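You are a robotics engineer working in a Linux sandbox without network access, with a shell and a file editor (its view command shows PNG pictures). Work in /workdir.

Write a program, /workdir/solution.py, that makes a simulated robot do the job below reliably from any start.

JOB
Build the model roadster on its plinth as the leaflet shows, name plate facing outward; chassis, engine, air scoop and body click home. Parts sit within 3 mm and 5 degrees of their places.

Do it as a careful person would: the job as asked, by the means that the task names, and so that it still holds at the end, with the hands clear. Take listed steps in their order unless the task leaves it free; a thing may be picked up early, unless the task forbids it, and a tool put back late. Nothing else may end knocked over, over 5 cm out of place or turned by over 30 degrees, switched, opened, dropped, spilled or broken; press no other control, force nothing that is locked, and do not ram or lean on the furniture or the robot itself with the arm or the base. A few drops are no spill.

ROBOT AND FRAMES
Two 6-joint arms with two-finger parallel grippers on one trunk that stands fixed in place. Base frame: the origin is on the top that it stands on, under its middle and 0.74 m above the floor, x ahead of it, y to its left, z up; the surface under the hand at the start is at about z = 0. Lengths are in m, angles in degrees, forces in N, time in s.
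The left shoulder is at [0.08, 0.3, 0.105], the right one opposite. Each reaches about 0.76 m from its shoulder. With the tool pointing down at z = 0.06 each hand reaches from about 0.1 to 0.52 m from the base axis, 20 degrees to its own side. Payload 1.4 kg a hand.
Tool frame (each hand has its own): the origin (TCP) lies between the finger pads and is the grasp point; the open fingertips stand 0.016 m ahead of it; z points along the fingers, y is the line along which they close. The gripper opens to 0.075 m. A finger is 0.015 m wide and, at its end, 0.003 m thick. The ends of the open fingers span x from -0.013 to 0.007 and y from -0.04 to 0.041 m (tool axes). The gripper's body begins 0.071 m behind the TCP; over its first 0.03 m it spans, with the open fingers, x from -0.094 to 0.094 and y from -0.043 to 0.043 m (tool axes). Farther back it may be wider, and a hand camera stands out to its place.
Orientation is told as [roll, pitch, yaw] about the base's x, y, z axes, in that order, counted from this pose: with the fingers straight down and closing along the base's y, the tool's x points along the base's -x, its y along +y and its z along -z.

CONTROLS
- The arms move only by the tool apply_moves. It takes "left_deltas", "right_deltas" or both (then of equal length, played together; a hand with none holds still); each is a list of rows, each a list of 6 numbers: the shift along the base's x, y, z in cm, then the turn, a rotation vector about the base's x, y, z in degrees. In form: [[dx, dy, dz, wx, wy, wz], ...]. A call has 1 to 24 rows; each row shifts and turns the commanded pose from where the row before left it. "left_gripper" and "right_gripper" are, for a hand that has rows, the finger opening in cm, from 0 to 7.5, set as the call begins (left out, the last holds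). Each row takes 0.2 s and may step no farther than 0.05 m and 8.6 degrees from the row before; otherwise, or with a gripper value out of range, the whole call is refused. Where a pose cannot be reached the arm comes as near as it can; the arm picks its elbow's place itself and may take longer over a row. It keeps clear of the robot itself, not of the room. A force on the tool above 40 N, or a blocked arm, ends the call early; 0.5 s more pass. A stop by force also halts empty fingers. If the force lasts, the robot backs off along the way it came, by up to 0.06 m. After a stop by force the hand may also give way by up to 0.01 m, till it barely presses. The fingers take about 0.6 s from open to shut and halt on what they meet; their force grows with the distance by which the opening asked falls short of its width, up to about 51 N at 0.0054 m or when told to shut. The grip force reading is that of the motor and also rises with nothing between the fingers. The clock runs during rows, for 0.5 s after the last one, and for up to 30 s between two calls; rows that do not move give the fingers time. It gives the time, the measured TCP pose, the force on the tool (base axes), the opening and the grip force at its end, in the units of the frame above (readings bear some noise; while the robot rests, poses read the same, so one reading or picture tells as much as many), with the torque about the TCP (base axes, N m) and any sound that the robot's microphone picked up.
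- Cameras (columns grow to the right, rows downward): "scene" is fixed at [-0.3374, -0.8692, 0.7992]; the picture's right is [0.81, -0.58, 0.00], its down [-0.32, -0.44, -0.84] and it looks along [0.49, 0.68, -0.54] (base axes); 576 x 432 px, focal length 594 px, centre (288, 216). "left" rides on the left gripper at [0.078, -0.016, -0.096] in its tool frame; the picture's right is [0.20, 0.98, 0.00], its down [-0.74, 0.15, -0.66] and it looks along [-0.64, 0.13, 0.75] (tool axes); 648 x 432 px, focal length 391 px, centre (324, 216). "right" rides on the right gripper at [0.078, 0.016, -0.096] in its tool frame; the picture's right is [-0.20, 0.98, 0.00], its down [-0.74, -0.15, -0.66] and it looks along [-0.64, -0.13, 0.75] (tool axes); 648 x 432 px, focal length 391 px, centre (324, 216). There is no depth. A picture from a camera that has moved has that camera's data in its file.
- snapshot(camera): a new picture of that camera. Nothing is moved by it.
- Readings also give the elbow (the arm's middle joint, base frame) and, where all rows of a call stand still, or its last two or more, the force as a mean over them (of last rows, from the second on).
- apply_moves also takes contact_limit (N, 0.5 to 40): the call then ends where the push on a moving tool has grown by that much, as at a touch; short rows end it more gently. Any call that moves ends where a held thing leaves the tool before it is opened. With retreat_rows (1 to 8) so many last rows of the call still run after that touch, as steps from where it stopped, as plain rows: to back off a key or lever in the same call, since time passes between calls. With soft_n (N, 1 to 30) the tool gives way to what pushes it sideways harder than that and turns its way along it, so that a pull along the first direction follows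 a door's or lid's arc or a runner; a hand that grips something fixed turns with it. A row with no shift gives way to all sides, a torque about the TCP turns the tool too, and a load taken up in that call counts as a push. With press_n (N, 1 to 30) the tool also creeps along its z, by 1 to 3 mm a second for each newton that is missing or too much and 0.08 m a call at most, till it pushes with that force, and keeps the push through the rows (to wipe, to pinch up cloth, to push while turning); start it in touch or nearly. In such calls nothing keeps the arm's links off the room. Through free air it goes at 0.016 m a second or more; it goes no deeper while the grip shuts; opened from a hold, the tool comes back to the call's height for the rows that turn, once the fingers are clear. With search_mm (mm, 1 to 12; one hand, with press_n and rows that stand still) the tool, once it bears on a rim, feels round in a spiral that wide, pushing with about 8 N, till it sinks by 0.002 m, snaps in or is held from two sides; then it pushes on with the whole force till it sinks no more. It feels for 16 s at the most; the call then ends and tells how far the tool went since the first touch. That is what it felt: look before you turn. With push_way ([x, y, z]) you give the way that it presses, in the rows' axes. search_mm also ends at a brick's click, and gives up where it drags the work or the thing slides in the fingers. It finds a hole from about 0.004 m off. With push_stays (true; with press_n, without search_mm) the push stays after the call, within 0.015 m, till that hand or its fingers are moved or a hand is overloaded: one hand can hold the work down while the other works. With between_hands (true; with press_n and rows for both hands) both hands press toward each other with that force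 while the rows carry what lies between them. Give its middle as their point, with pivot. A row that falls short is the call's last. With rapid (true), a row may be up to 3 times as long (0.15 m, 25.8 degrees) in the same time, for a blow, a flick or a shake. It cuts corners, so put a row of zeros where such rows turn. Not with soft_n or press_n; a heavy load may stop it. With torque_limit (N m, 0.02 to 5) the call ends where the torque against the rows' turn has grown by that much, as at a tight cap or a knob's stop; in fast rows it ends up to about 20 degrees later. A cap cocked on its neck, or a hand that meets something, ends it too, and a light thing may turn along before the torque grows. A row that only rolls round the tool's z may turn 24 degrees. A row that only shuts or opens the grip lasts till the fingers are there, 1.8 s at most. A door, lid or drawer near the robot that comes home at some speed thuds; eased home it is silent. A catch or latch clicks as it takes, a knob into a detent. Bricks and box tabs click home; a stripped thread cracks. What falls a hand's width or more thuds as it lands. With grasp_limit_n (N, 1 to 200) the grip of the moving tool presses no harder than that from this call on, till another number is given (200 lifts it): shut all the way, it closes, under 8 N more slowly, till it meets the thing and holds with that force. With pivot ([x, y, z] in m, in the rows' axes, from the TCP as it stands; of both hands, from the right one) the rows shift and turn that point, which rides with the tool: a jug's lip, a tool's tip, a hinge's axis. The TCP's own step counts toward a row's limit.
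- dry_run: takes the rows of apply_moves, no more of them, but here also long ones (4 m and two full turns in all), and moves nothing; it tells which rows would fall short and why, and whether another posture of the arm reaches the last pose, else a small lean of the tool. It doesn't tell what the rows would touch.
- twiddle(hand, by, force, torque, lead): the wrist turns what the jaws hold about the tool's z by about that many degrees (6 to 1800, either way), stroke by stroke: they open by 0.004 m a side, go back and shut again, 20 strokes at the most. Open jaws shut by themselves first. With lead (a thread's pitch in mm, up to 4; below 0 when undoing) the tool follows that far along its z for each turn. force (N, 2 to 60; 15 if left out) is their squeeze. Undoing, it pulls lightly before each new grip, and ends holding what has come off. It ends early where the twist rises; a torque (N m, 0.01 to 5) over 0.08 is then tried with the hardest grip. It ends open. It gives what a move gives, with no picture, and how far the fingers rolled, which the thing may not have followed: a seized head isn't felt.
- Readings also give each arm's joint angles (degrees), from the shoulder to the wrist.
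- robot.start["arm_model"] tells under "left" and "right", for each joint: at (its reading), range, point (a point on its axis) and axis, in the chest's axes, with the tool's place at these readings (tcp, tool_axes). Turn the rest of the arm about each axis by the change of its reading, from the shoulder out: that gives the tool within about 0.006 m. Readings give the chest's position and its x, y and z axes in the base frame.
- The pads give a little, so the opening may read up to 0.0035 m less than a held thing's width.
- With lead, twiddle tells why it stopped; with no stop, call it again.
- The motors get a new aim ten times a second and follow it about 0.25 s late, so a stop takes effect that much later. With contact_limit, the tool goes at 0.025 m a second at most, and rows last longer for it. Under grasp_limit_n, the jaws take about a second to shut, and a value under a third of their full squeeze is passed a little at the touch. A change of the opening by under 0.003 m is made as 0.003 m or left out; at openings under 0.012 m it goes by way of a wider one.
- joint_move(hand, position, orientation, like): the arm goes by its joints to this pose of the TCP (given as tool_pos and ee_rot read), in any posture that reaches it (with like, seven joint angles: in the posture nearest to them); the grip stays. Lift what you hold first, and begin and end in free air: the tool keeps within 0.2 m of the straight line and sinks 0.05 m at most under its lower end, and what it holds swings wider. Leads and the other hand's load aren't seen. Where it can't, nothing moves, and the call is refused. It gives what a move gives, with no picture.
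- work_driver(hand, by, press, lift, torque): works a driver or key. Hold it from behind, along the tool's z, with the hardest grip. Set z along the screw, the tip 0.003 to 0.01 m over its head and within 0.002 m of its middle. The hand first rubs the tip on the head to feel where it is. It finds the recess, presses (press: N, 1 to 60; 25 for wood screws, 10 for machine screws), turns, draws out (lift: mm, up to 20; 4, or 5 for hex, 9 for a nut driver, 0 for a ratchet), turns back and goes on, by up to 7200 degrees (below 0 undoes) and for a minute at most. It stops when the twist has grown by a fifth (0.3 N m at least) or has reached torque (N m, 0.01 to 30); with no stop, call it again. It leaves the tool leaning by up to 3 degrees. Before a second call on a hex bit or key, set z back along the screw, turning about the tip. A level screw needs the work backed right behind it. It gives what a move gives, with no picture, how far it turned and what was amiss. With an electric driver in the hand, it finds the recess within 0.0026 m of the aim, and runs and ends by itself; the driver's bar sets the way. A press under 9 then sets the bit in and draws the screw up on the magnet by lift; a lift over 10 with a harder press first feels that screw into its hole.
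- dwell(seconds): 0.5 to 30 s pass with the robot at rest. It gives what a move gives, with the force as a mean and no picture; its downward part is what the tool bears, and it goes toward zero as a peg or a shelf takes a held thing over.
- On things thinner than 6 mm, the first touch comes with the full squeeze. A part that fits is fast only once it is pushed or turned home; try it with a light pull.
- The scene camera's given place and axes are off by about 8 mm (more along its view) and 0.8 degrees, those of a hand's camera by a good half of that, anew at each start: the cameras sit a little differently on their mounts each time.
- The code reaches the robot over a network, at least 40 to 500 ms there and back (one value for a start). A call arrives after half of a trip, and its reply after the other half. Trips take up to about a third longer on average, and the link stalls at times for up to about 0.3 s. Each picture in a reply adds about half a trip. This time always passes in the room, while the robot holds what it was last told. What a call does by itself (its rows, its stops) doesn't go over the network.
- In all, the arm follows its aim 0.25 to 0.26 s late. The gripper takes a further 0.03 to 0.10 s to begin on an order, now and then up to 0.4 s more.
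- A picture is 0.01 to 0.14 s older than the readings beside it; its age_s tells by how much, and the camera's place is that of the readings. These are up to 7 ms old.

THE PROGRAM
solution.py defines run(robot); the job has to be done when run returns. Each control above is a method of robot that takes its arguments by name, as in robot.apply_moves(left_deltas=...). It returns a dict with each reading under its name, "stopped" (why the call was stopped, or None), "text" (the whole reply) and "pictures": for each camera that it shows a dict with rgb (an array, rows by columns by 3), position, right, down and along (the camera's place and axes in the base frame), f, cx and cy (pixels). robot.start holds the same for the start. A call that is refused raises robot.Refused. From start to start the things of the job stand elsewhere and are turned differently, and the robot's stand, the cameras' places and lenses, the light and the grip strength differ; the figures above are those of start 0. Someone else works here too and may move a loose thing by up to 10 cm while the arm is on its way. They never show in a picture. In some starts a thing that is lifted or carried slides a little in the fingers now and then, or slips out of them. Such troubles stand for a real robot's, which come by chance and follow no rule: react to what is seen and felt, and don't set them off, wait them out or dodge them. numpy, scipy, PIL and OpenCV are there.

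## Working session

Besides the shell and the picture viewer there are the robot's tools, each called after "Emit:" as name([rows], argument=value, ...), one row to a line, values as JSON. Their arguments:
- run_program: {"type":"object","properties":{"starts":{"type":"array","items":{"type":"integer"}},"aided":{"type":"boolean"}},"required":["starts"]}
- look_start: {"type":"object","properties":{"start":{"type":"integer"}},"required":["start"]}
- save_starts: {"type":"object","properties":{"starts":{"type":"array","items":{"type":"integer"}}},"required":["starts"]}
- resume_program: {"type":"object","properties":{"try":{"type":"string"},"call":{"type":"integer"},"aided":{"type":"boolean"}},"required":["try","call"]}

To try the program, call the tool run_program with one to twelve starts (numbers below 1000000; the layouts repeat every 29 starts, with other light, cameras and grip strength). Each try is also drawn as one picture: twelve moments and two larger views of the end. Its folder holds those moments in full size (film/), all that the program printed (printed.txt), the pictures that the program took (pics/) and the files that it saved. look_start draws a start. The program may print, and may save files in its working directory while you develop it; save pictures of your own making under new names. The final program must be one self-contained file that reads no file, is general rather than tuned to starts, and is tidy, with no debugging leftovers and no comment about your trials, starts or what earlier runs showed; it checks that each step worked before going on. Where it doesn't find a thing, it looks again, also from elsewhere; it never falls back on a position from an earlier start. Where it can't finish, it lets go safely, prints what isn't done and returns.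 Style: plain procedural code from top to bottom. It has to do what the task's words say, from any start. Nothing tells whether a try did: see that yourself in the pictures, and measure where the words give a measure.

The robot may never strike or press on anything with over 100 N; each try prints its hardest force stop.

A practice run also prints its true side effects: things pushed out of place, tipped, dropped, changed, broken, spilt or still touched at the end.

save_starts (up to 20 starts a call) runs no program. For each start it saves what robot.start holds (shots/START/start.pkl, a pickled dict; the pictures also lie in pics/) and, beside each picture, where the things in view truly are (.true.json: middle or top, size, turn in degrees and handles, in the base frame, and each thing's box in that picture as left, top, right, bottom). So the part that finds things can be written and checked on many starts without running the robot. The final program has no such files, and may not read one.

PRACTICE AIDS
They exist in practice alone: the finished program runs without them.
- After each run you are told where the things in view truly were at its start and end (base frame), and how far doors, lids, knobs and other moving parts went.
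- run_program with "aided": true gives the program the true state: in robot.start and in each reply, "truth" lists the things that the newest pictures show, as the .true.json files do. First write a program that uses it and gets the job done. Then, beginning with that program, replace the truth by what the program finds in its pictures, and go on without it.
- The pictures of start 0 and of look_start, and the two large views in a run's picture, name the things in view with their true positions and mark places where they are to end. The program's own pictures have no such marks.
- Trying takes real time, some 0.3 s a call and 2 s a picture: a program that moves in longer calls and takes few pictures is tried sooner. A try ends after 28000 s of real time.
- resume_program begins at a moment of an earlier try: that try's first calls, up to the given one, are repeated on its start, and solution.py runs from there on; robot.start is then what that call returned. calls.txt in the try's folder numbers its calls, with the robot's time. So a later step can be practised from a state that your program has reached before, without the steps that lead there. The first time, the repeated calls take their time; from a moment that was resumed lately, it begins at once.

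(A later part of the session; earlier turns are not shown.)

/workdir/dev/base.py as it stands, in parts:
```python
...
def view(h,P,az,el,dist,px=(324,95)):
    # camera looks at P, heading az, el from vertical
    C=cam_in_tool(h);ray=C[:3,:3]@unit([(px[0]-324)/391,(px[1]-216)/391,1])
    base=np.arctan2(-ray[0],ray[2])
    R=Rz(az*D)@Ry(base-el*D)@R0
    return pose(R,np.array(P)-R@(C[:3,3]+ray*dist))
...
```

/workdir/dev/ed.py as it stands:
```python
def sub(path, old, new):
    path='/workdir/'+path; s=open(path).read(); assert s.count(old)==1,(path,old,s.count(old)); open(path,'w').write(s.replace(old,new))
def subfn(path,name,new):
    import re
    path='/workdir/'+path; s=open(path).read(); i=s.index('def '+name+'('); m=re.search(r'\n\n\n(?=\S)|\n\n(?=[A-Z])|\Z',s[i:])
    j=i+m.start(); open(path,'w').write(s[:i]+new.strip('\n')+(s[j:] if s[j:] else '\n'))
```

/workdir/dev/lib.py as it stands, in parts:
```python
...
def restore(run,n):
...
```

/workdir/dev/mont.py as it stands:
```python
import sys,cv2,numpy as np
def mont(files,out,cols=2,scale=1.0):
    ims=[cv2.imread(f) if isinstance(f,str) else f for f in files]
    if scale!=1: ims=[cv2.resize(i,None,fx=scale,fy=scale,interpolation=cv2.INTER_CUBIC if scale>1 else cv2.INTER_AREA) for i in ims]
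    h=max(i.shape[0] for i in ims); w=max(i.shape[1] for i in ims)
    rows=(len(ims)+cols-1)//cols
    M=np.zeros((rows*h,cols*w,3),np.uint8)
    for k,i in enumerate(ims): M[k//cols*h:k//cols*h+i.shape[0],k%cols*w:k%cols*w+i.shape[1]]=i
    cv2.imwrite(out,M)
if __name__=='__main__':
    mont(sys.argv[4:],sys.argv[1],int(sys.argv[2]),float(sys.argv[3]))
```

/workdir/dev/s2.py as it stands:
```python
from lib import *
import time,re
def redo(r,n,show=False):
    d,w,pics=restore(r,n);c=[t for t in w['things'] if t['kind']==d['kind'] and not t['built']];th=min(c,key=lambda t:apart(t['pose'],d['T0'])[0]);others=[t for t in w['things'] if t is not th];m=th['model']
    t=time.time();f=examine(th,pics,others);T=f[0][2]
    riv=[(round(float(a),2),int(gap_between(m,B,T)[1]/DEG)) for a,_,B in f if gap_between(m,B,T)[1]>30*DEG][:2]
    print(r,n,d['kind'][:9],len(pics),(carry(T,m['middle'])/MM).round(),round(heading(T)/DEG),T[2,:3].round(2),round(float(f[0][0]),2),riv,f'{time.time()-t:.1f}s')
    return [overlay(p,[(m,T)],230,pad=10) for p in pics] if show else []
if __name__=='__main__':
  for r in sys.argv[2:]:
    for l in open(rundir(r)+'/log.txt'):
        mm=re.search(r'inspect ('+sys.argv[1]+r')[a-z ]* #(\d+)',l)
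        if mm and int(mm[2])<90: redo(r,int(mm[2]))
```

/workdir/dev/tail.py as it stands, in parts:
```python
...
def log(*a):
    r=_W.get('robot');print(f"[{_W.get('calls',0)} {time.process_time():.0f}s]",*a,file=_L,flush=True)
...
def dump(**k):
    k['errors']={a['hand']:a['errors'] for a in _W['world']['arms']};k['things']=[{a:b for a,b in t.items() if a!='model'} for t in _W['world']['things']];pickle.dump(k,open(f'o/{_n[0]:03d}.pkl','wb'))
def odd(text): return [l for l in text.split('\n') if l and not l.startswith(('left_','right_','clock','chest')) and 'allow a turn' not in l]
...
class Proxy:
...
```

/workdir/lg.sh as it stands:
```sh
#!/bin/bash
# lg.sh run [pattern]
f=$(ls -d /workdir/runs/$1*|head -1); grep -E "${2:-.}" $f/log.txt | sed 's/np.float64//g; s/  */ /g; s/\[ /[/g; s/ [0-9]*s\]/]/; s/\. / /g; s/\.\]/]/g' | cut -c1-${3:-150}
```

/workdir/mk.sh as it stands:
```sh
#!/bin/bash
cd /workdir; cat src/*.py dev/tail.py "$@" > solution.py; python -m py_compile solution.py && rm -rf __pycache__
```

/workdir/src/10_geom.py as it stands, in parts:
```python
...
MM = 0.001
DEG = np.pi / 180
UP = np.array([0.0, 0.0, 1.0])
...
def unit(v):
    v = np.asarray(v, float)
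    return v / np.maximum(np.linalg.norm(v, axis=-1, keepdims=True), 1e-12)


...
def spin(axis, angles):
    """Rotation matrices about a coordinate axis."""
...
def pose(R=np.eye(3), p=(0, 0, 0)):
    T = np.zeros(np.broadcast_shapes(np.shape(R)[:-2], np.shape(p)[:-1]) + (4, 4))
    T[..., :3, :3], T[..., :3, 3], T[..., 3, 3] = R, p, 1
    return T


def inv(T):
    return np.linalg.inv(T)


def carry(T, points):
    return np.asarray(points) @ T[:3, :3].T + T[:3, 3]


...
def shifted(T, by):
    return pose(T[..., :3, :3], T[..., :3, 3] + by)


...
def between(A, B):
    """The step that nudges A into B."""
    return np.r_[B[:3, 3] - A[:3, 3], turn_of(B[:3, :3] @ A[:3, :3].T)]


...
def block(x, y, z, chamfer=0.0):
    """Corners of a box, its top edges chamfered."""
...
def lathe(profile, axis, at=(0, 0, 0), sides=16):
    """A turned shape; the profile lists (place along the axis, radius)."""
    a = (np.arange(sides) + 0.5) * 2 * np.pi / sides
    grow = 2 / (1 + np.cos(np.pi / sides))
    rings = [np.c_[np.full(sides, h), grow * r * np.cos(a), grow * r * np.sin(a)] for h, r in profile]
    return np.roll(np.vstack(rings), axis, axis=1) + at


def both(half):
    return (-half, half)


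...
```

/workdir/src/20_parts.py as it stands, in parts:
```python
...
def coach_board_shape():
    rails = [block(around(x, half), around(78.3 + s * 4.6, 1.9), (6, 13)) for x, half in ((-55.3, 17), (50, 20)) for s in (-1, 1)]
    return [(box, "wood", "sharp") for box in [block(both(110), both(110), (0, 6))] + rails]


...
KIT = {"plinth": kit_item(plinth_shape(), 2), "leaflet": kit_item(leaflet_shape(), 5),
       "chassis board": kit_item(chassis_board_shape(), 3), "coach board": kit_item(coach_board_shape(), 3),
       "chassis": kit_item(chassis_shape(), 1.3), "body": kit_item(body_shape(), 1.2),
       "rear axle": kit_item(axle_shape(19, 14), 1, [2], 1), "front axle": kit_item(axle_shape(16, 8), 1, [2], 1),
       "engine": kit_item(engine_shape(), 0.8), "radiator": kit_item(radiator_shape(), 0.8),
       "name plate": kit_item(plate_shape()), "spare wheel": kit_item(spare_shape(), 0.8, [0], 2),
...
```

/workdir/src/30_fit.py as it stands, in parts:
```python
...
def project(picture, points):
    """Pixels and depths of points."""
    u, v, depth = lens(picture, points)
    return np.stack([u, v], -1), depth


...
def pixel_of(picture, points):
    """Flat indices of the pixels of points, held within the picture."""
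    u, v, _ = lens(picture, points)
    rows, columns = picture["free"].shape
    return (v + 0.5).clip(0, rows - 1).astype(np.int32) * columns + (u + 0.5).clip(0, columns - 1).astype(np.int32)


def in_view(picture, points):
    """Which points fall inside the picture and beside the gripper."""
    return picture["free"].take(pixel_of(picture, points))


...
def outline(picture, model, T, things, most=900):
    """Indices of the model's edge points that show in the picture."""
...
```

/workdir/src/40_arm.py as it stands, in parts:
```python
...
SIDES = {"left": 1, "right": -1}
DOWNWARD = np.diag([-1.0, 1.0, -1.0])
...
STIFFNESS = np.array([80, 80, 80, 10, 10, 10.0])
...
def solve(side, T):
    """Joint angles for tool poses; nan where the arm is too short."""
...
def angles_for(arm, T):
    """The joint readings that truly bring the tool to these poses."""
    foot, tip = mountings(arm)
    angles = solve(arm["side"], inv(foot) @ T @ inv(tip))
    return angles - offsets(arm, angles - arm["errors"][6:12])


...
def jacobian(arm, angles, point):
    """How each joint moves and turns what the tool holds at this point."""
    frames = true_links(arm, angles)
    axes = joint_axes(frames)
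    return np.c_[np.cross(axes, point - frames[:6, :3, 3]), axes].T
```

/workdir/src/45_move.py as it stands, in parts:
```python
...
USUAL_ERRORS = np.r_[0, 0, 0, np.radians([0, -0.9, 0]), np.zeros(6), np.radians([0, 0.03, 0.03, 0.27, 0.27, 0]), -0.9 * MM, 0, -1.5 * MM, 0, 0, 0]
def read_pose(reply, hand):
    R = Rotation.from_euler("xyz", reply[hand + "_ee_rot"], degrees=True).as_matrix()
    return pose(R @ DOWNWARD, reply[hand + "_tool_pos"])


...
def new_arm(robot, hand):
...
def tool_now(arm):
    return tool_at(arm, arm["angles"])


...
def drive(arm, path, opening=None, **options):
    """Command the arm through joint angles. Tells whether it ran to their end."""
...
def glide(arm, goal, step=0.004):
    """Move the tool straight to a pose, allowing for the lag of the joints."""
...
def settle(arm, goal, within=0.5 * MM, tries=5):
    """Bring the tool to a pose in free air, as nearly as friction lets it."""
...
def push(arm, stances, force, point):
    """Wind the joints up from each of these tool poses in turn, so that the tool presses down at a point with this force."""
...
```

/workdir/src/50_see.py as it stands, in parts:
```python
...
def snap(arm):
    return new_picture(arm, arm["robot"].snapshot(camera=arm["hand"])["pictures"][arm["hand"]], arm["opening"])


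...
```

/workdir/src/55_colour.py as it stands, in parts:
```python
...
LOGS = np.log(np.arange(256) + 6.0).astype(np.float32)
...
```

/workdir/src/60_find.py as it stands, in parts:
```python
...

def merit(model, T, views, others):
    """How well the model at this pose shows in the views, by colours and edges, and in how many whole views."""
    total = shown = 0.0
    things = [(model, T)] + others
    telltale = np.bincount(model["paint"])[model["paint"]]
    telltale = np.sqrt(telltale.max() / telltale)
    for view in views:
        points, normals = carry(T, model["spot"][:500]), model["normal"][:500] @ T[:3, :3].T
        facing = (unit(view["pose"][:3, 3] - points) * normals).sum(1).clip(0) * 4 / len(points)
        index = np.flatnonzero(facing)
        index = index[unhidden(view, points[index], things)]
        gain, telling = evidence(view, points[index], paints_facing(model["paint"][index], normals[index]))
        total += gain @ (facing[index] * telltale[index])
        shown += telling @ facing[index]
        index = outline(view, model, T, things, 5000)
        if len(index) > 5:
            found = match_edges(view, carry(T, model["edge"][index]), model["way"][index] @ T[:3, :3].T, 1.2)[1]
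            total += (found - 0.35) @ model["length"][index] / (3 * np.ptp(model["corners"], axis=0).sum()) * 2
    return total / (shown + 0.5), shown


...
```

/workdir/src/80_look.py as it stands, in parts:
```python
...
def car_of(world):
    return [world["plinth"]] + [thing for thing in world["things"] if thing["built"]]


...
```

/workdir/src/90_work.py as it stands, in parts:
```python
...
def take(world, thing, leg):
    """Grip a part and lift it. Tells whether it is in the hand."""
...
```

View /tmp/m.png

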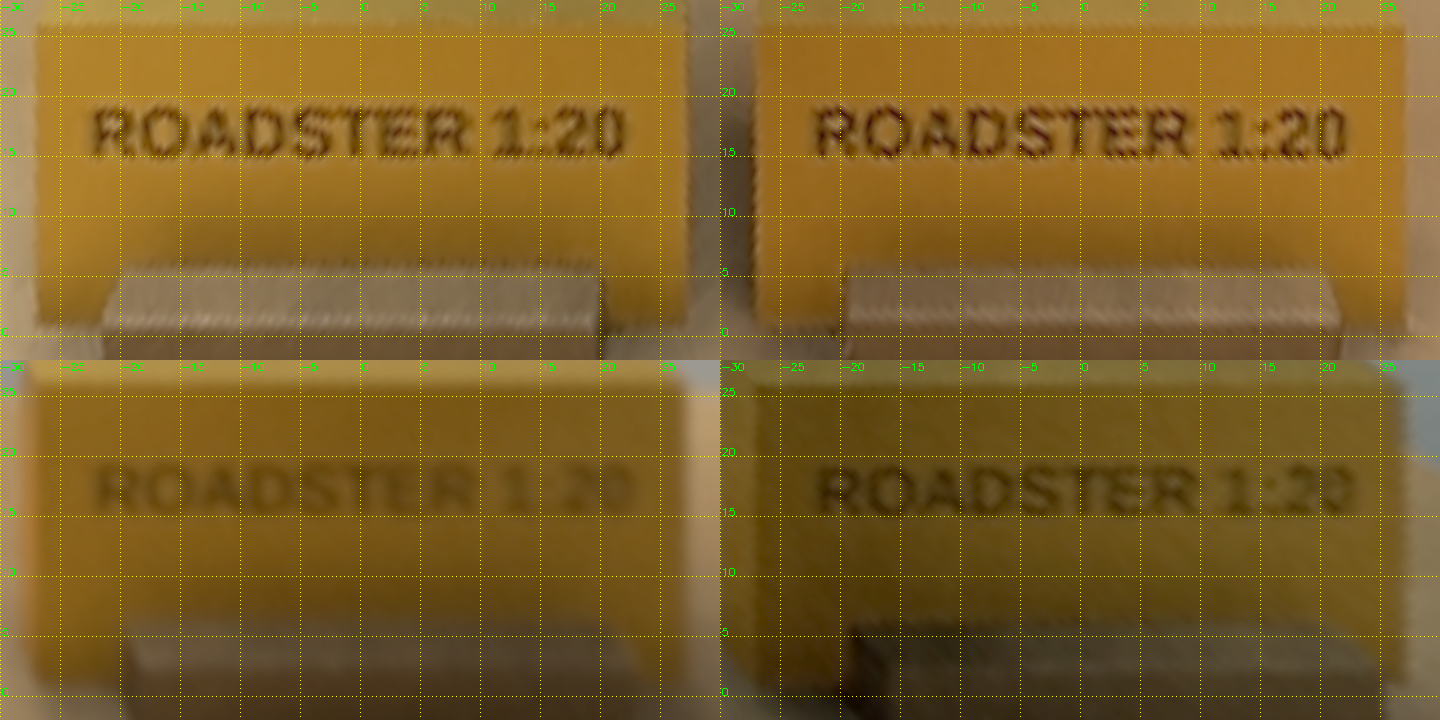

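View /tmp/m2.png

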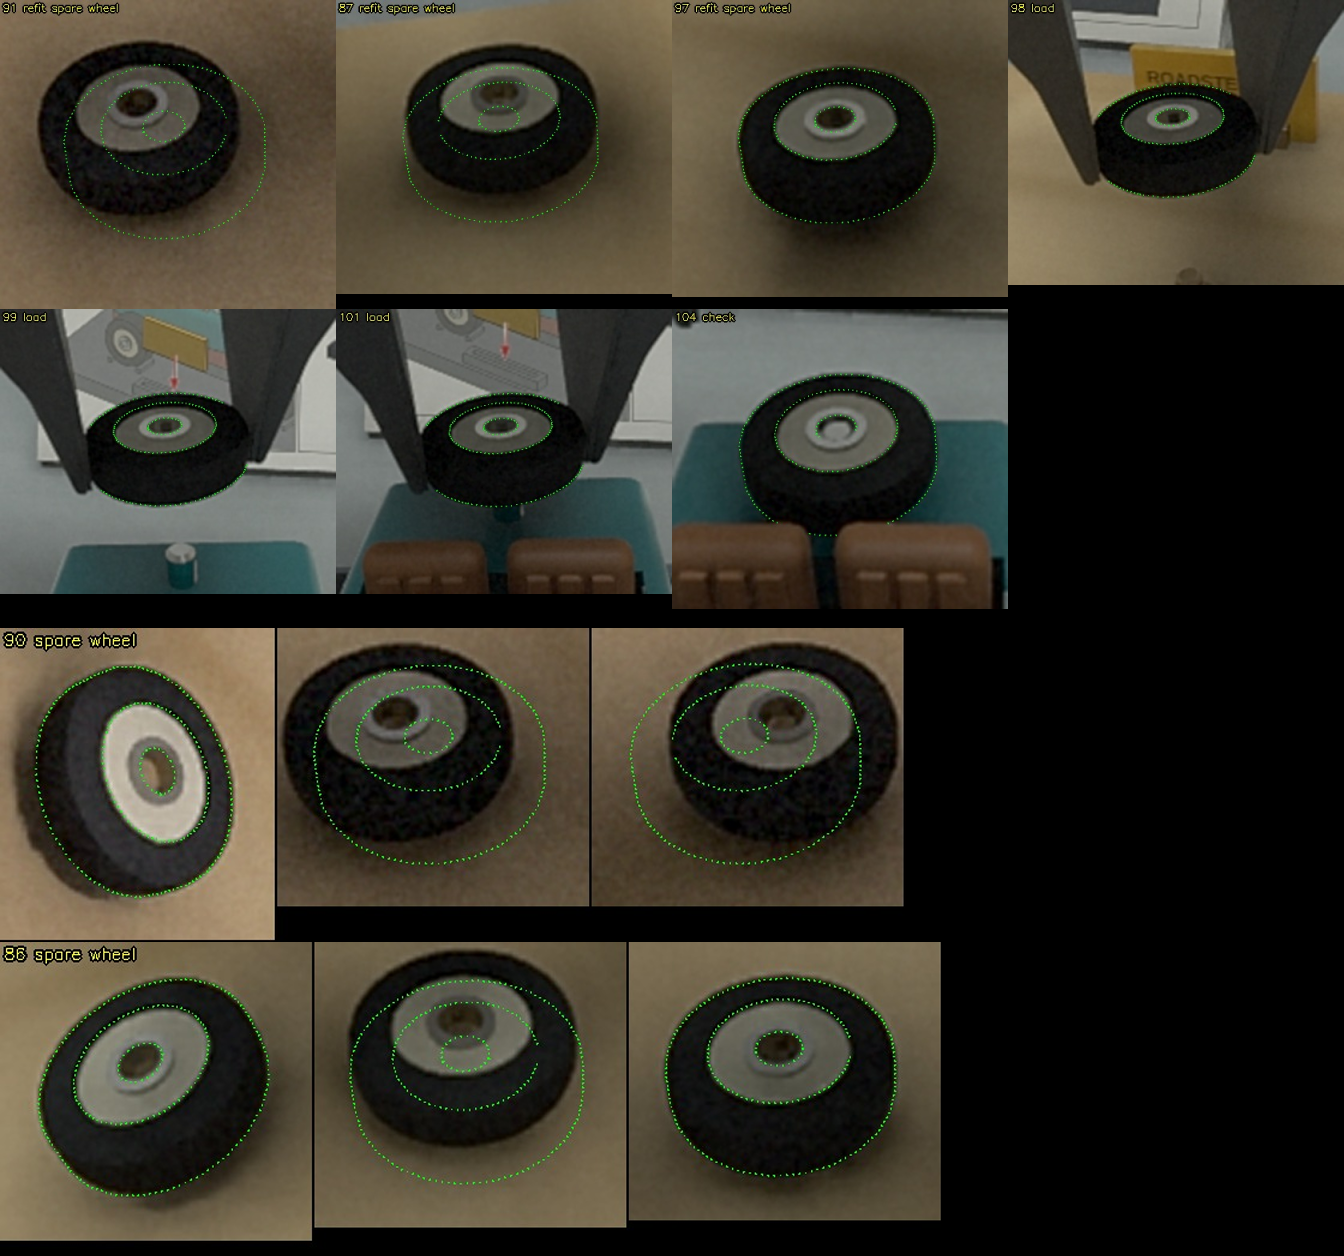

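```bash
cd /workdir/dev; python - <<'EOF'
from ed import *
sub('src/20_parts.py','''    return [(box, "wood", "sharp") for box in [block(both(110), both(110), (0, 6))] + rails]''','''    stand = lathe([(6, 4), (10.3, 4)], 2, (65, 5, 0), 8)
    return [(box, "wood", "sharp") for box in [block(both(110), both(110), (0, 6))] + rails] + [(stand, "wood", "smooth")]''')
sub('src/60_find.py','''def merit(''','''def lettering(view, T):
    """From -1 to 1, whether the view shows the dark line of letters where the name plate at this pose has it."""
    points = carry(T, np.array([[(x, -2, z) for x in np.arange(-21, 21, 0.5)] for z in (17, 12.3, 21.7)]) * MM)
    facing, seen = unit(T[:3, 3] - view["pose"][:3, 3]) @ T[:3, 1], in_view(view, points).all(0)
    if facing < 0.25 or seen.mean() < 0.4:
        return 0.0
    line, below, above = LOGS[view["rgb"][..., 0].take(pixel_of(view, points[:, seen]))].mean(1)
    return facing * np.clip((min(below, above) - line - 0.025) / 0.025, -1, 1)


def merit(''')
sub('src/60_find.py','''        shown += telling @ facing[index]
''','''        shown += telling @ facing[index]
        total += lettering(view, T) if model is KIT["name plate"] else 0
''')
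EOF
sed -i 's/if mm and int(mm\[2\])<90: redo(r,int(mm\[2\]))/if mm and (cnt:=cnt+1)<3: redo(r,int(mm[2]))/; s/^    for l in open(rundir(r)/    cnt=0\n    for l in open(rundir(r)/' s2.py
python s2.py "name" 017_start0 017_start5 017_start6 017_start11;  python s2.py "spare" 017_start3 017_start11; ../lg.sh 017_start6 | sed -n '/PLAN engine/,/survey/p' | grep -vE "down (3 4|2 7|7 [04]|12|17|1 0|0 0)" | head -32
```

```text
017_start0 104 name plat 3 [ 397. -305.   21.] -87 [-0.    0.02  1.  ] 1.51 [(1.21, 179), (1.17, 179)] 0.8s
017_start0 105 name plat 5 [ 397. -305.   21.] -87 [-0.    0.02  1.  ] 1.61 [(1.24, 179), (1.21, 179)] 1.3s
017_start5 106 name plat 3 [ 417. -237.   20.] -90 [0.   0.01 1.  ] 1.74 [(1.41, 179), (1.39, 179)] 0.6s
017_start5 107 name plat 5 [ 417. -237.   20.] -90 [0. 0. 1.] 1.82 [(1.47, 179), (1.46, 179)] 1.2s
017_start6 130 name plat 3 [ 452. -243.   20.] -86 [ 0. -0.  1.] 1.57 [(1.27, 179), (1.26, 179)] 0.7s
017_start6 131 name plat 5 [ 451. -242.   20.] -86 [0. 0. 1.] 1.65 [(1.28, 179), (1.27, 179)] 1.1s
017_start11 114 name plat 3 [ 409. -244.   21.] -89 [-0. -0.  1.] 1.55 [(1.19, 179), (1.18, 179)] 1.0s
017_start11 115 name plat 5 [ 409. -244.   20.] -89 [-0.  0.  1.] 1.7 [(1.29, 179), (1.28, 179)] 1.4s
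017_start3 90 spare whe 3 [ 403. -404.   16.] -90 [0. 0. 1.] 1.72 [] 0.4s
017_start3 92 spare whe 3 [ 403. -404.   16.] -95 [0.01 0.   1.  ] 1.73 [] 0.5s
017_start11 86 spare whe 3 [ 337. -259.   15.] -89 [0. 0. 1.] 1.72 [] 0.5s
017_start11 88 spare whe 3 [ 337. -260.   16.] -88 [-0.  0.  1.] 1.72 [] 0.5s
[243] PLAN engine left final width 35 tilt 15 14 cost 1.7
[245] refit engine #33 0.69 [-0.7 1.6 0.1 0.3 -0.2 -0.8]
[251] gripped 34.0 of 35.0 [-1.2 -0.1 -0.2 0 -0 -0.2]
[254] load #34 0.63 [1.3 0.4 -0.3 -0.2 0.6 -0.1]
[260] load #35 0.66 [-0.2 0.1 -0 -0.1 -0 0.2]
[260] refit plinth #36 0.63 [-0.3 0.4 -0 -0.7 -0.5 0.4]
[264] load #37 0.63 [0.1 -0 0 0.1 -2.1 -0.3]
[264] refit plinth #38 0.6 [0.6 0.6 0.4 -0.1 0 0.1]
[269] hover [-1 -0.2 7.8 0.2 0.2 -0 ]
[271] down 3 0 [-0.7 0.9 6.1 -0.1 -0.3 -0 ] 34.0
[280] load #39 0.66 [-0.3 0.1 0.2 -0 1.9 0.1]
[280] refit plinth #40 0.61 [0.2 0.5 -0.2 -0 -0 0.2]
[285] hover [-1.4 -0.7 9.4 -0.1 0.1 -0.1]
[287] down 3 0 [-2.2 0.4 5.8 -0.2 -0.3 -0 ] 34.0
[296] load #41 0.62 [0.1 -0 0.1 0.3 -1 -0.7]
[296] refit plinth #42 0.6 [-0.6 -1.4 -0.1 -0 0 -0.2]
[301] hover [0.1 1.7 9.3 0 0.1 0.2]
[303] down 3 0 [-0.2 1.3 6.2 -0.1 -0.2 0.1] 34.0
[315] load #43 0.62 [0.2 -0 -0.1 -0 -0.6 -0.2]
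[315] refit plinth #44 0.59 [0.7 1 0.3 -0.1 0 -0 ]
[320] hover [1.3 -1.5 10.9 -0.1 -0.2 -0.1]
[322] down 3 0 [-1.1 -0.8 5.7 -0.2 -0.3 -0.1] 34.0
[334] load #45 0.63 [0.1 -0.1 -0.1 -0.3 -0.6 0 ]
[334] refit plinth #46 0.6 [-0 0.3 0.1 0.1 -0 0.2]
[339] hover [-2.4 0.3 9 0.2 0.2 -0.1]
[341] down 3 0 [-2.6 2.8 5.7 0.1 0.1 -0.1] 34.0
[353] load #47 0.64 [0.2 0 -0.2 -0.2 -0 -0 ]
[353] refit plinth #48 0.6 [-0.8 -1.4 0.1 -0 0.1 -0.1]
[358] hover [1.3 0.8 9.2 0 0 0.3]
[360] down 3 0 [-0.1 0.5 5.7 -0 -0.1 -0.1] 34.0
[372] load #49 0.67 [-0.4 0.1 0.3 0 2.2 0.1]
[372] refit plinth #50 0.6 [0.5 1.2 -0.6 -0 0 0.1]
```

```bash
cd /workdir/dev; ../lg.sh 017_start6 | sed -n '/PLAN engine/,/DONE engine/p' | grep -E "down (3 0|2 7)" | cut -d' ' -f3-7 | tr '\n' ' '; echo; ../lg.sh 017_start5 | sed -n '/PLAN engine/,/DONE engine/p' | grep -E "down (3 0|2 7)|grip" | cut -d' ' -f3-7 | tr '\n' ' '; cat > s6.py <<'EOF'
from lib import *
# load picture with load and car drawn, zoomed about the load
ims=[]
for a in sys.argv[1:]:
    r,n=a.split(':');n=int(n);d,w,pics=restore(r,n);p=pics[0];m=KIT[d['kind']]
    d2,w2,_=restore(r,n+1);D=d2['T']@inv(w2['plinth']['pose']);car=[(t['model'],D@t['pose']) for t in car_of(w2)]
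    A=project(p,carry(d['T'],m['corners']))[0];c=A.mean(0);h=max(np.ptp(A,axis=0).max()*.6+25,60)
    x0,y0=(c-h-[0,15]).clip(0).astype(int);x1,y1=(c+h-[0,15]).astype(int);S=7*60/h*.6
    for draw_ in (0,1):
        im=cv2.resize((255*(p['rgb'][y0:y1,x0:x1,::-1]/255.)**.6).astype(np.uint8),None,fx=S,fy=S,interpolation=cv2.INTER_CUBIC)
        al=[(m,d['T'])]+car
        for k,(mm,T) in enumerate(al if draw_ else []):
            for u,v in (project(p,carry(T,mm['edge'][outline(p,mm,T,al,3000)]))[0]-[x0,y0]+.5)*S-.5: cv2.circle(im,(int(u*16),int(v*16)),10,(0,255,0) if k==0 else (255,255,0),-1,cv2.LINE_8,4)
        ims.append(cv2.rotate(im,cv2.ROTATE_180))
mont(ims,'/tmp/m.png',4)
EOF
../lg.sh 017_start5 | sed -n '/PLAN engine/,/DONE engine/p' | grep load | cut -d' ' -f3- | head -5; python s6.py 017_start6:35 017_start6:39 017_start5:32 017_start5:36
```

```text
3 0 [-0.7 0.9 6.1 2 7 [-3 0.2 6 3 0 [-2.2 0.4 5.8 2 7 [-2.7 -0.5 6.1 3 0 [-0.2 1.3 6.2 2 7 [-1.8 0.6 5.9 3 0 [-1.1 -0.8 5.7 2 7 [-2.2 -2.6 5.8 3 0 [-2.6 2.8 5.7 2 7 [-3.3 -0.9 6.4 3 0 [-0.1 0.5 5.7 2 7 [-1.3 0.1 6.3 3 0 [-2.8 -0.5 5.9 2 7 [-2.4 -1 6.2 3 0 [-0.4 -0.8 5.9 2 7 [-1.5 -3.4 6.3 3 0 [-1.1 -1.5 5.9 2 7 [-2.3 -3.9 6.4 3 0 [0.6 -1.1 0.4 
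34.8 of 35.6 [0.4 0.2 3 0 [-0.7 1.3 4.8 2 7 [-0.6 0.9 5.1 3 0 [-1.4 1.6 5.2 2 7 [-3 1.1 5.4 3 0 [-0.4 1.7 4.7 2 7 [0 1.6 5 3 0 [0.3 0 4.8 2 7 [-0.6 -0.7 4.9 3 0 [-1.2 0.4 4.4 2 7 [-1.7 0.5 4.6 3 0 [0.6 -0.9 4.7 2 7 [1.1 -1.7 1.6 #28 0.59 [-1.3 0.4 2.9 0.1 1.3 -0.2]
#29 0.6 [-0 0.1 0.3 0.1 -0.4 -0.1]
#31 0.58 [-0.2 -0.1 0.3 0.4 -0.3 -0.4]
#33 0.6 [-0.2 -0 0.2 0.3 0.1 -0.1]
#35 0.6 [-0.1 0.1 0.2 0.3 -0 -0.2]Traceback (most recent call last):
  File "/workdir/dev/s6.py", line 5, in <module>
    r,n=a.split(':');n=int(n);d,w,pics=restore(r,n);p=pics[0];m=KIT[d['kind']]
                                                                    ~^^^^^^^^
KeyError: 'kind'
```

View /tmp/m.png

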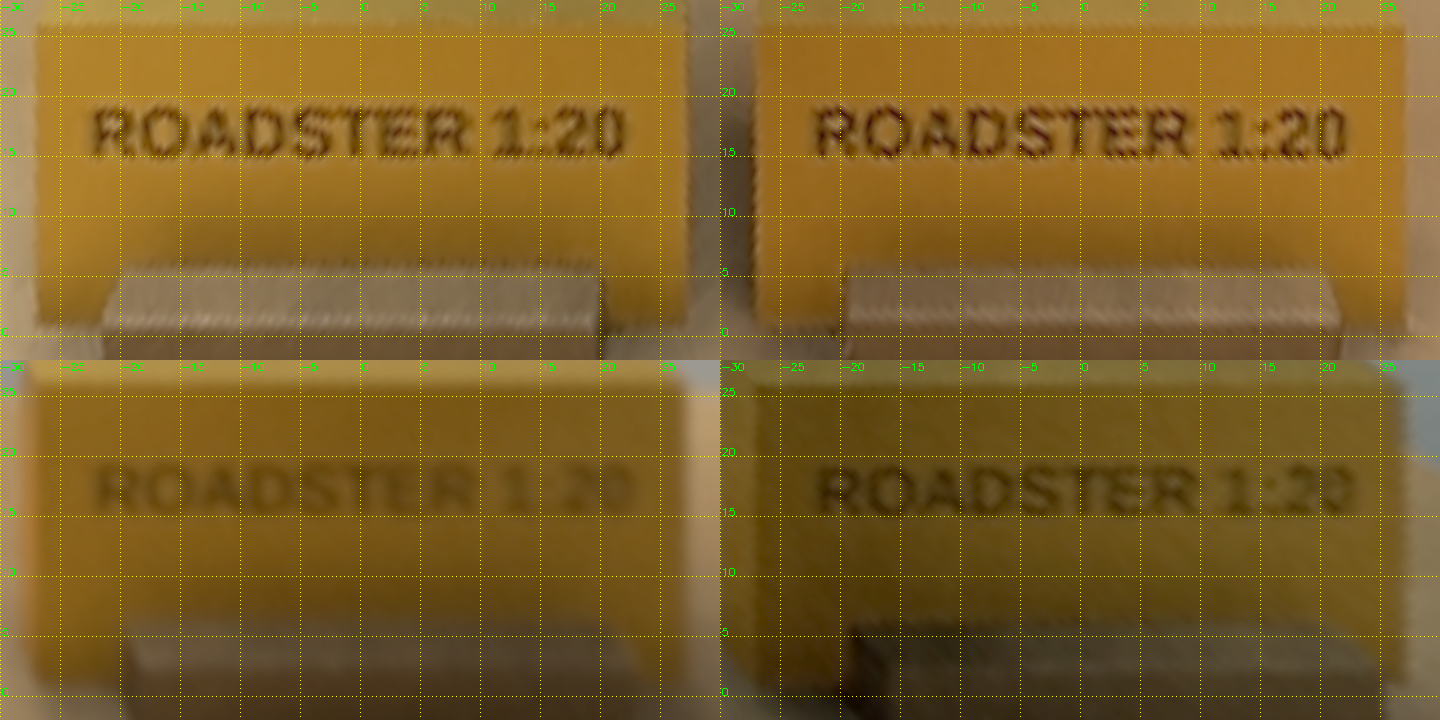

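```bash
cd /workdir/dev; python s6.py 017_start6:35 017_start6:39 017_start5:29 017_start5:35
```

```text
(no output)
```

View /tmp/m.png

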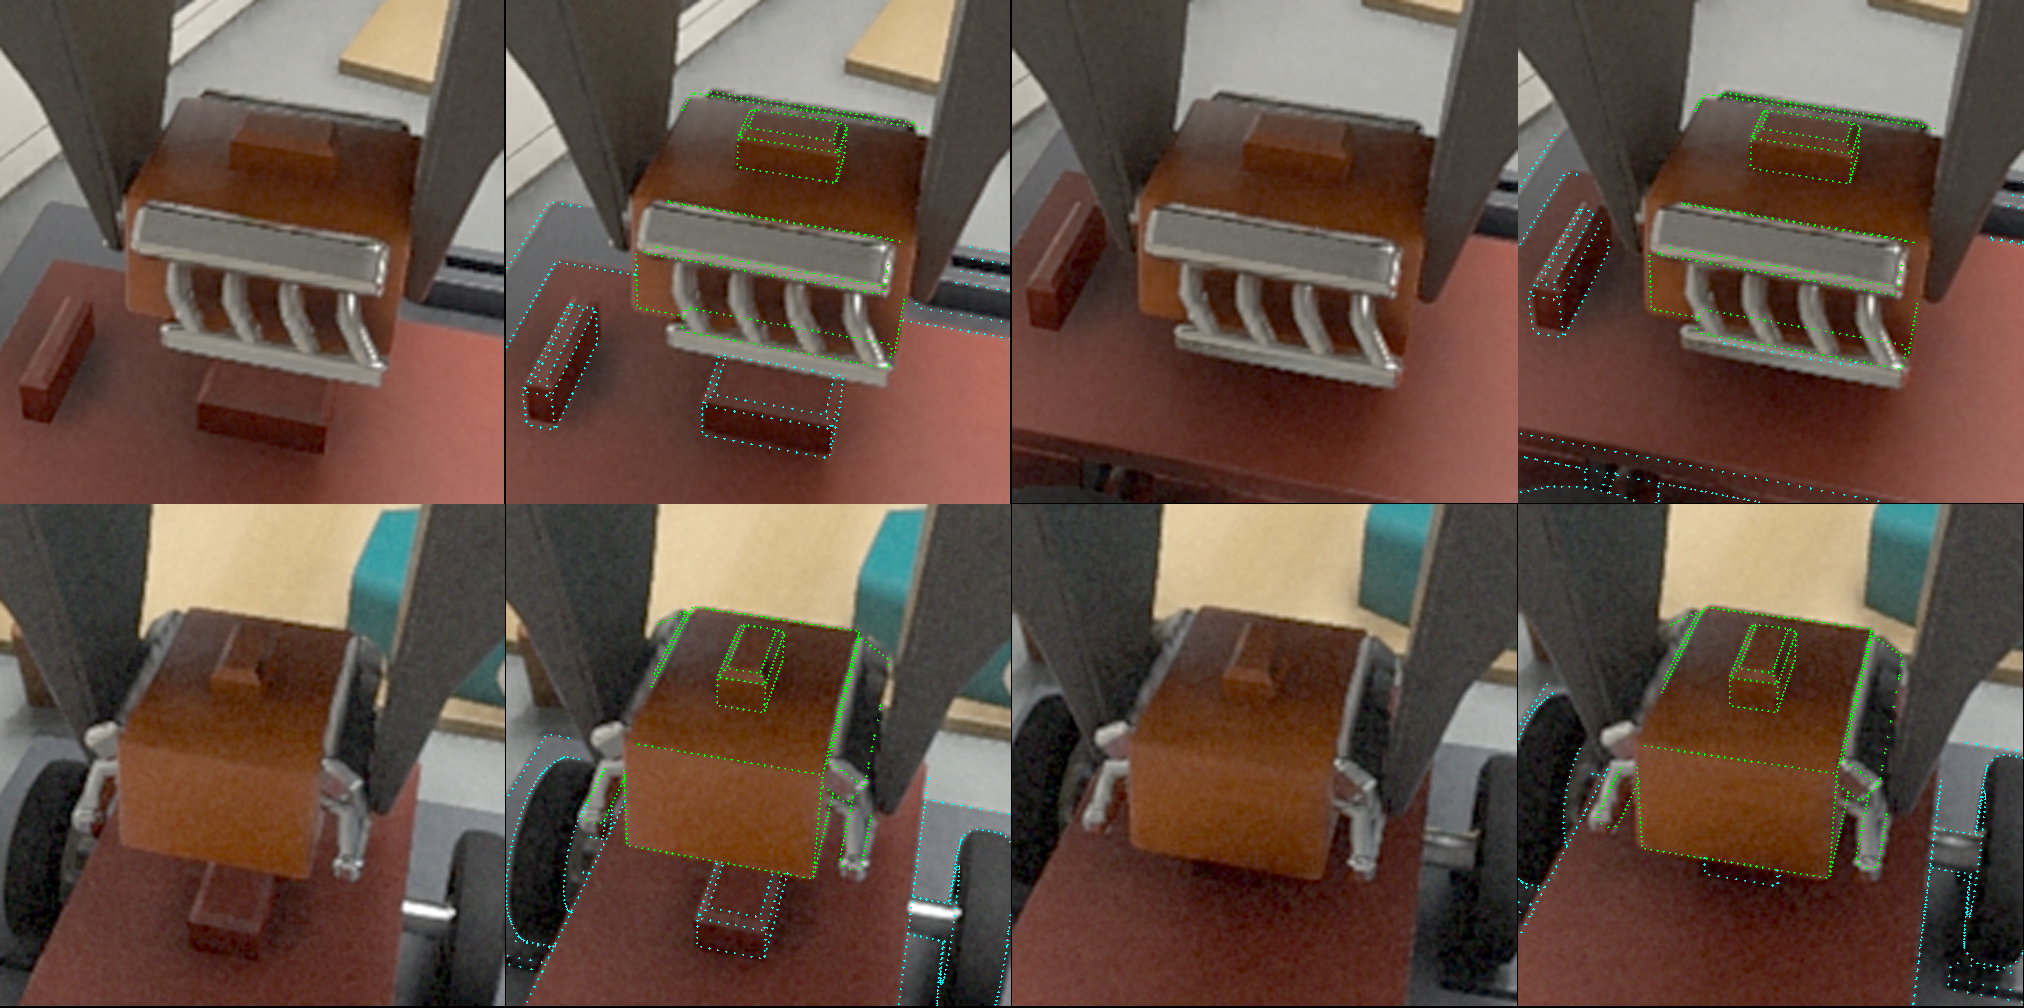

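```bash
cd /workdir; cat > dev/x_search.py <<'EOF'

def run(robot):
    import os
    hand,depth,dz=CFG
    robot=Proxy(robot);tool=read_pose(robot.start,hand);q=solve(SIDES[hand],tool)
    arm={"robot":robot,"hand":hand,"side":SIDES[hand],"angles":q,"aim":q,"bias":np.zeros(6),"errors":USUAL_ERRORS,"opening":robot.start[hand+"_opening"],"load":1,"barred":[],"snaps":0}
    H=tool_now(arm);goal=shifted(H,-dz*MM*UP);rng=np.random.default_rng(5)
    rel=lambda:(between(goal,tool_now(arm))[:3]/MM).round(1)
    pt=lambda:tool_now(arm)[:3,3]-.012*UP
    for k in range(NT):
        method=METHODS[k%len(METHODS)];a=k//len(METHODS)*2.4;off=np.array([np.cos(a),np.sin(a),0])*2.2*MM
        settle(arm,shifted(goal,off+(depth+2)*MM*UP),.5*MM,3);glide(arm,shifted(goal,off+(depth-2)*MM*UP),.002);r0=rel();c0=_W['calls'];extra=''
        if r0[2]<depth-2.5: log(method,'direct',r0)
        else:
            here=pose(goal[:3,:3],tool_now(arm)[:3,3])
            if method=='builtin':
                r=robot.r.apply_moves(**{hand+'_deltas':[[0]*6]*2},press_n=4,search_mm=4,push_way=[0,0,-1]);extra=str(odd(r['text']))[:170]+str(r[hand+'_wrist_force'])
                arm['angles']=solve(arm['side'],read_pose(r,hand));r1=rel()
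                arm['aim']=arm['angles'];glide(arm,shifted(tool_now(arm),.014*UP));arm['bias']=arm['aim']-arm['angles']
            elif method=='spiral':
                for R0,R1 in((3,7),(6,10),(8,13)):
                    t=np.linspace(0,1,20);rad=(R0+(R1-R0)*t)*MM;an=t*4*np.pi+R0
                    st=[shifted(here,(r*np.cos(x),r*np.sin(x),0)) for r,x in zip(rad,an)]+[here]
                    push(arm,[here]+st,2,pt());push(arm,[pose(goal[:3,:3],tool_now(arm)[:3,3])],3,pt());r1=rel();extra+=str(r1)
                    if r1[2]<depth-2.5: break
            else:
                for j in range(25):
                    o=off*(1 if j else 1)+np.array([np.cos(j*2.4),np.sin(j*2.4),0])*.75*MM*np.sqrt(j+1)
                    top=tool_now(arm)[2,3]-goal[2,3]
                    path=angles_for(arm,np.array([shifted(goal,o+(r0[2]+h)*MM*UP) for h in(3,3,3,.5,-1.5)]))
                    drive(arm,list(path+arm['bias'])+[path[-1]+arm['bias']-3*jacobian(arm,path[-1],pt())[2]/STIFFNESS]);r1=rel()
                    if r1[2]<depth-2.5: break
                    if j<5: extra+=str(((r1-(o/MM))[:2]).round(1))
            log(method,r0,'->',r1,_W['calls']-c0,extra)
        glide(arm,shifted(tool_now(arm),.008*UP))
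        if arm['snaps']: break
EOF
echo "CFG=('left',7,7.8);NT=18;METHODS=('spiral','taps')" > /tmp/cfg.py; ./mk.sh dev/x_search.py /tmp/cfg.py; sed -n 268,272p runs/017_start6/calls.txt | cut -c1-150
```

```text
268 448.0 s apply_moves
269 448.8 s apply_moves
270 450.2 s apply_moves
271 451.4 s apply_moves
272 454.3 s apply_moves
```

Emit:
resume_program(try="017_start6", call=269)

```text
start 6: the program ran to its end; ended at 1110 s after 363 calls; force stops 0; side effects: engine is still touched; picture: runs/018_start6/film.png
truly, at the start (base frame, m): model plinth middle [0.371, 0.062, 0.019], turned 16.0 degrees; thin-tyred axle middle [0.387, 0.407, 0.022], turned -1.0 degrees; fat-tyred axle middle [0.384, 0.283, 0.025], turned -1.0 degrees; model radiator middle [0.391, 0.199, 0.015], turned -85.0 degrees; bucket seat middle [0.415, -0.079, 0.022], turned 98.0 degrees; bucket seat middle [0.409, -0.19, 0.022], turned 25.0 degrees; spare wheel middle [0.387, -0.26, 0.015], turned -85.0 degrees; model windscreen middle [0.45, -0.134, 0.02], turned -175.0 degrees; name plate middle [0.459, -0.239, 0.019], turned -85.0 degrees; model chassis middle [0.28, 0.288, 0.019], turned 118.0 degrees; model engine middle [0.489, 0.399, 0.017], turned -173.0 degrees; air scoop middle [0.486, 0.244, 0.014], turned 137.0 degrees; roadster body middle [0.289, -0.141, 0.023], turned -143.0 degrees; chassis parts board middle [0.38, 0.343, 0.005], turned -91.0 degrees; coach parts board middle [0.377, -0.195, 0.008], turned -85.0 degrees; roadster leaflet middle [0.613, 0.047, 0.133], turned -90.0 degrees
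truly, at the end (base frame, m): model plinth middle [0.371, 0.062, 0.019], turned 16.0 degrees; thin-tyred axle middle [0.432, 0.088, 0.03], turned 16.0 degrees; fat-tyred axle middle [0.314, 0.053, 0.033], turned -164.0 degrees; model radiator middle [0.391, 0.199, 0.015], turned -85.0 degrees; bucket seat middle [0.415, -0.079, 0.022], turned 98.0 degrees; bucket seat middle [0.409, -0.19, 0.022], turned 25.0 degrees; spare wheel middle [0.387, -0.26, 0.015], turned -85.0 degrees; model windscreen middle [0.45, -0.134, 0.02], turned -175.0 degrees; name plate middle [0.459, -0.239, 0.019], turned -85.0 degrees; model chassis middle [0.373, 0.07, 0.041], turned 16.0 degrees; model engine middle [0.437, 0.09, 0.076], turned 16.0 degrees; air scoop middle [0.485, 0.243, 0.014], turned 137.0 degrees; roadster body middle [0.289, -0.141, 0.023], turned -143.0 degrees; roadster leaflet middle [0.613, 0.047, 0.133], turned -90.0 degrees; chassis parts board middle [0.379, 0.343, 0.005], turned -91.0 degrees; orange t-shirt middle [0.115, -0.666, 0.026], its own corners (two of the hem, then the upper outer ends) [[0.026, -0.619, 0.002], [0.143, -0.737, 0.002], [0.162, -0.715, 0.016], [0.093, -0.592, 0.001]], the middle of its top edge [0.223, -0.73, 0.008], 20% lying open
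```

```bash
cd /workdir; ./lg.sh 018 . 200
```

```text
[10] spiral [2.3 -0.4 6 ] -> [3.5 2.9 6.3] 6 [1.5 -2.8 4.6][3.8 -6.1 5.4][3.5 2.9 6.3]
[40] taps [1.7 0.1 5.7] -> [4.3 2.5 5.8] 25 [-0.1 0.3][-0 -0.3][-0 1][-0.3 -1.5][1 0.3]
[49] spiral [-1.4 0.2 6.2] -> [2.5 -2.1 4 ] 4 [2.1 -2 5 ][2.5 -2.1 4 ]
[79] taps [-0.6 1 6.3] -> [2 4.8 5.9] 25 [0.6 0.4][1.3 0.3][1.6 1.2][0.7 0.4][1.9 1.1]
[88] spiral [1.7 -1.9 5.4] -> [3.1 -1.9 0.1] 4 [2.6 -2.9 4.8][3.1 -1.9 0.1]
[118] taps [1.2 -3.3 6 ] -> [4.9 1.7 5.5] 25 [1.5 1.6][2.1 1.2][2.4 1.6][1.4 1.1][1.9 1.7]
[127] spiral [2.1 2 5.9] -> [3.7 -1.5 2.6] 4 [5.5 6.8 6.1][3.7 -1.5 2.6]
[157] taps [3.4 0.3 7.1] -> [7.8 6.6 6 ] 25 [1.5 1.8][2.9 1 ][3 2.2][3.7 1.2][3.9 2.1]
[168] spiral [-0 0.1 6 ] -> [7.1 4.7 6 ] 6 [4.2 -0.8 5.4][7.6 -1.3 5.6][7.1 4.7 6 ]
[198] taps [-0.3 0.3 6.8] -> [4.8 4.6 6.1] 25 [2.6 1.3][3.5 1.7][4.3 3 ][3.6 0.1][5.5 2.2]
[209] spiral [4.5 -0.8 6.6] -> [11 1.8 5.8] 6 [10.9 2.6 5.6][12 -2.7 5.5][11 1.8 5.8]
[239] taps [5 -1.7 7.1] -> [10 5.1 6.2] 25 [4.5 2.2][5.8 1.7][5.2 3 ][5.5 1.3][4.7 2.9]
[250] spiral [4.5 1.9 8.6] -> [14 9.5 6.2] 6 [13.8 8.9 6 ][15.1 5.2 6.2][14 9.5 6.2]
[280] taps [4.2 3.3 6.9] -> [8.7 9.1 5.7] 25 [5.9 3.1][7.4 3.8][6 3.2][6.1 3.2][7.6 4.6]
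[291] spiral [3.3 -0.6 7 ] -> [13.6 7 6 ] 6 [11.4 2.3 5.9][12.2 -0.2 6.2][13.6 7 6 ]
[321] taps [5.3 -1.2 8 ] -> [8.8 4.3 5.9] 25 [5.8 4 ][7.1 3.3][7.2 4.2][6.7 4 ][7.9 3.9]
[332] spiral [10 2.3 8.8] -> [24.2 9.4 7.7] 6 [25 11.1 7.1][28.1 7.9 7.3][24.2 9.4 7.7]
[362] taps [9 1.8 7.5] -> [13.1 6.3 5.7] 25 [6.8 4.5][8.7 3.3][8.8 4.6][8.7 4.4][9.6 3.8]
```

```bash
cd /workdir; cat > dev/x_play.py <<'EOF'

def run(robot):
    arm=new_arm(robot,'left');D=[]
    q0=angles_for(arm,pose(spin(2,-20*DEG)@DOWNWARD,(.38,.2,.11)))
    drive(arm,[q0]*3)
    for j in range(6):
        e=np.eye(6)[j]*DEG;sc=1 if j<3 else 1.6
        drive(arm,[q0-e,q0,q0+e*sc*.7,q0+e*sc*.7])
        for v in [.7,.2,.05,-.1,-.25,-.4,-.55,-.7,-.2,-.05,.1,.25,.4,.55,.7]:
            drive(arm,[q0+e*v*sc]*2);p=snap(arm)
            D.append(dict(j=j,aim=arm['aim'],angles=p['angles'],g=cv2.imencode('.png',cv2.cvtColor(p['rgb'],cv2.COLOR_RGB2GRAY))[1],f=p['f'],centre=p['centre'],mount=arm['mount']))
    pickle.dump((D,p['free']),open('play.pkl','wb'))
EOF
./mk.sh dev/x_play.py
```

```text
(no output)
```

Emit:
run_program(starts=[6,0])

```text
start 6: the program ran to its end; ended at 109 s after 187 calls; force stops 0; side effects: none; picture: runs/019_start6/film.png
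truly, at the start (base frame, m): model plinth middle [0.371, 0.062, 0.019], turned 16.0 degrees; thin-tyred axle middle [0.387, 0.407, 0.022], turned -1.0 degrees; fat-tyred axle middle [0.384, 0.283, 0.025], turned -1.0 degrees; model radiator middle [0.391, 0.199, 0.015], turned -85.0 degrees; bucket seat middle [0.415, -0.079, 0.022], turned 98.0 degrees; bucket seat middle [0.409, -0.19, 0.022], turned 25.0 degrees; spare wheel middle [0.387, -0.26, 0.015], turned -85.0 degrees; model windscreen middle [0.45, -0.134, 0.02], turned -175.0 degrees; name plate middle [0.459, -0.239, 0.019], turned -85.0 degrees; model chassis middle [0.28, 0.288, 0.019], turned 118.0 degrees; model engine middle [0.489, 0.399, 0.017], turned -173.0 degrees; air scoop middle [0.486, 0.244, 0.014], turned 137.0 degrees; roadster body middle [0.289, -0.141, 0.023], turned -143.0 degrees; chassis parts board middle [0.38, 0.343, 0.005], turned -91.0 degrees; coach parts board middle [0.377, -0.195, 0.008], turned -85.0 degrees; roadster leaflet middle [0.613, 0.047, 0.133], turned -90.0 degrees
truly, at the end (base frame, m): model plinth middle [0.371, 0.062, 0.019], turned 16.0 degrees; thin-tyred axle middle [0.387, 0.407, 0.022], turned -1.0 degrees; fat-tyred axle middle [0.384, 0.283, 0.025], turned -1.0 degrees; model radiator middle [0.391, 0.199, 0.015], turned -85.0 degrees; bucket seat middle [0.415, -0.079, 0.022], turned 98.0 degrees; bucket seat middle [0.409, -0.19, 0.022], turned 25.0 degrees; spare wheel middle [0.387, -0.26, 0.015], turned -85.0 degrees; model windscreen middle [0.45, -0.134, 0.02], turned -175.0 degrees; name plate middle [0.459, -0.239, 0.019], turned -85.0 degrees; model chassis middle [0.28, 0.288, 0.019], turned 118.0 degrees; model engine middle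 [0.489, 0.399, 0.017], turned -173.0 degrees; air scoop middle [0.486, 0.244, 0.014], turned 137.0 degrees; roadster body middle [0.289, -0.141, 0.023], turned -143.0 degrees; coach parts board middle [0.377, -0.195, 0.008], turned -85.0 degrees; chassis parts board middle [0.38, 0.343, 0.005], turned -91.0 degrees; roadster leaflet middle [0.613, 0.047, 0.133], turned -90.0 degrees

start 0: the program ran to its end; ended at 173 s after 187 calls; force stops 0; side effects: none; picture: runs/019_start0/film.png
truly, at the start (base frame, m): model plinth middle [0.239, 0.018, 0.019], turned -114.0 degrees; thin-tyred axle middle [0.39, 0.371, 0.022], turned 114.0 degrees; fat-tyred axle middle [0.258, 0.206, 0.025], turned -101.0 degrees; model radiator middle [0.402, 0.144, 0.015], turned -93.0 degrees; bucket seat middle [0.39, 0.035, 0.016], turned -85.0 degrees; bucket seat middle [0.353, -0.25, 0.022], turned 96.0 degrees; spare wheel middle [0.317, -0.322, 0.015], turned -86.0 degrees; model windscreen middle [0.382, -0.197, 0.02], turned -176.0 degrees; name plate middle [0.388, -0.302, 0.019], turned -86.0 degrees; model chassis middle [0.226, 0.349, 0.019], turned 58.0 degrees; model engine middle [0.422, 0.233, 0.017], turned 173.0 degrees; air scoop middle [0.381, 0.289, 0.014], turned -132.0 degrees; roadster body middle [0.224, -0.238, 0.023], turned -169.0 degrees; chassis parts board middle [0.33, 0.29, 0.005], turned -90.0 degrees; coach parts board middle [0.308, -0.257, 0.008], turned -86.0 degrees; flannel middle [0.276, 0.55, 0.016], its own corners [[0.392, 0.6, 0.001], [0.328, 0.517, 0.001], [0.198, 0.481, 0.001], [0.202, 0.631, 0.001]], 33% lying open
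truly, at the end (base frame, m): model plinth middle [0.239, 0.018, 0.019], turned -114.0 degrees; thin-tyred axle middle [0.39, 0.371, 0.022], turned 114.0 degrees; fat-tyred axle middle [0.258, 0.206, 0.025], turned -101.0 degrees; model radiator middle [0.402, 0.144, 0.015], turned -93.0 degrees; bucket seat middle [0.39, 0.035, 0.016], turned -85.0 degrees; bucket seat middle [0.353, -0.25, 0.022], turned 96.0 degrees; spare wheel middle [0.317, -0.322, 0.015], turned -86.0 degrees; model windscreen middle [0.382, -0.197, 0.02], turned -176.0 degrees; name plate middle [0.388, -0.302, 0.019], turned -86.0 degrees; model chassis middle [0.226, 0.349, 0.019], turned 58.0 degrees; model engine middle [0.422, 0.233, 0.017], turned 173.0 degrees; air scoop middle [0.381, 0.289, 0.014], turned -132.0 degrees; roadster body middle [0.224, -0.238, 0.023], turned -169.0 degrees; chassis parts board middle [0.33, 0.29, 0.005], turned -90.0 degrees; coach parts board middle [0.308, -0.257, 0.008], turned -86.0 degrees; roadster leaflet middle [0.56, -0.021, 0.133], turned -90.0 degrees
```

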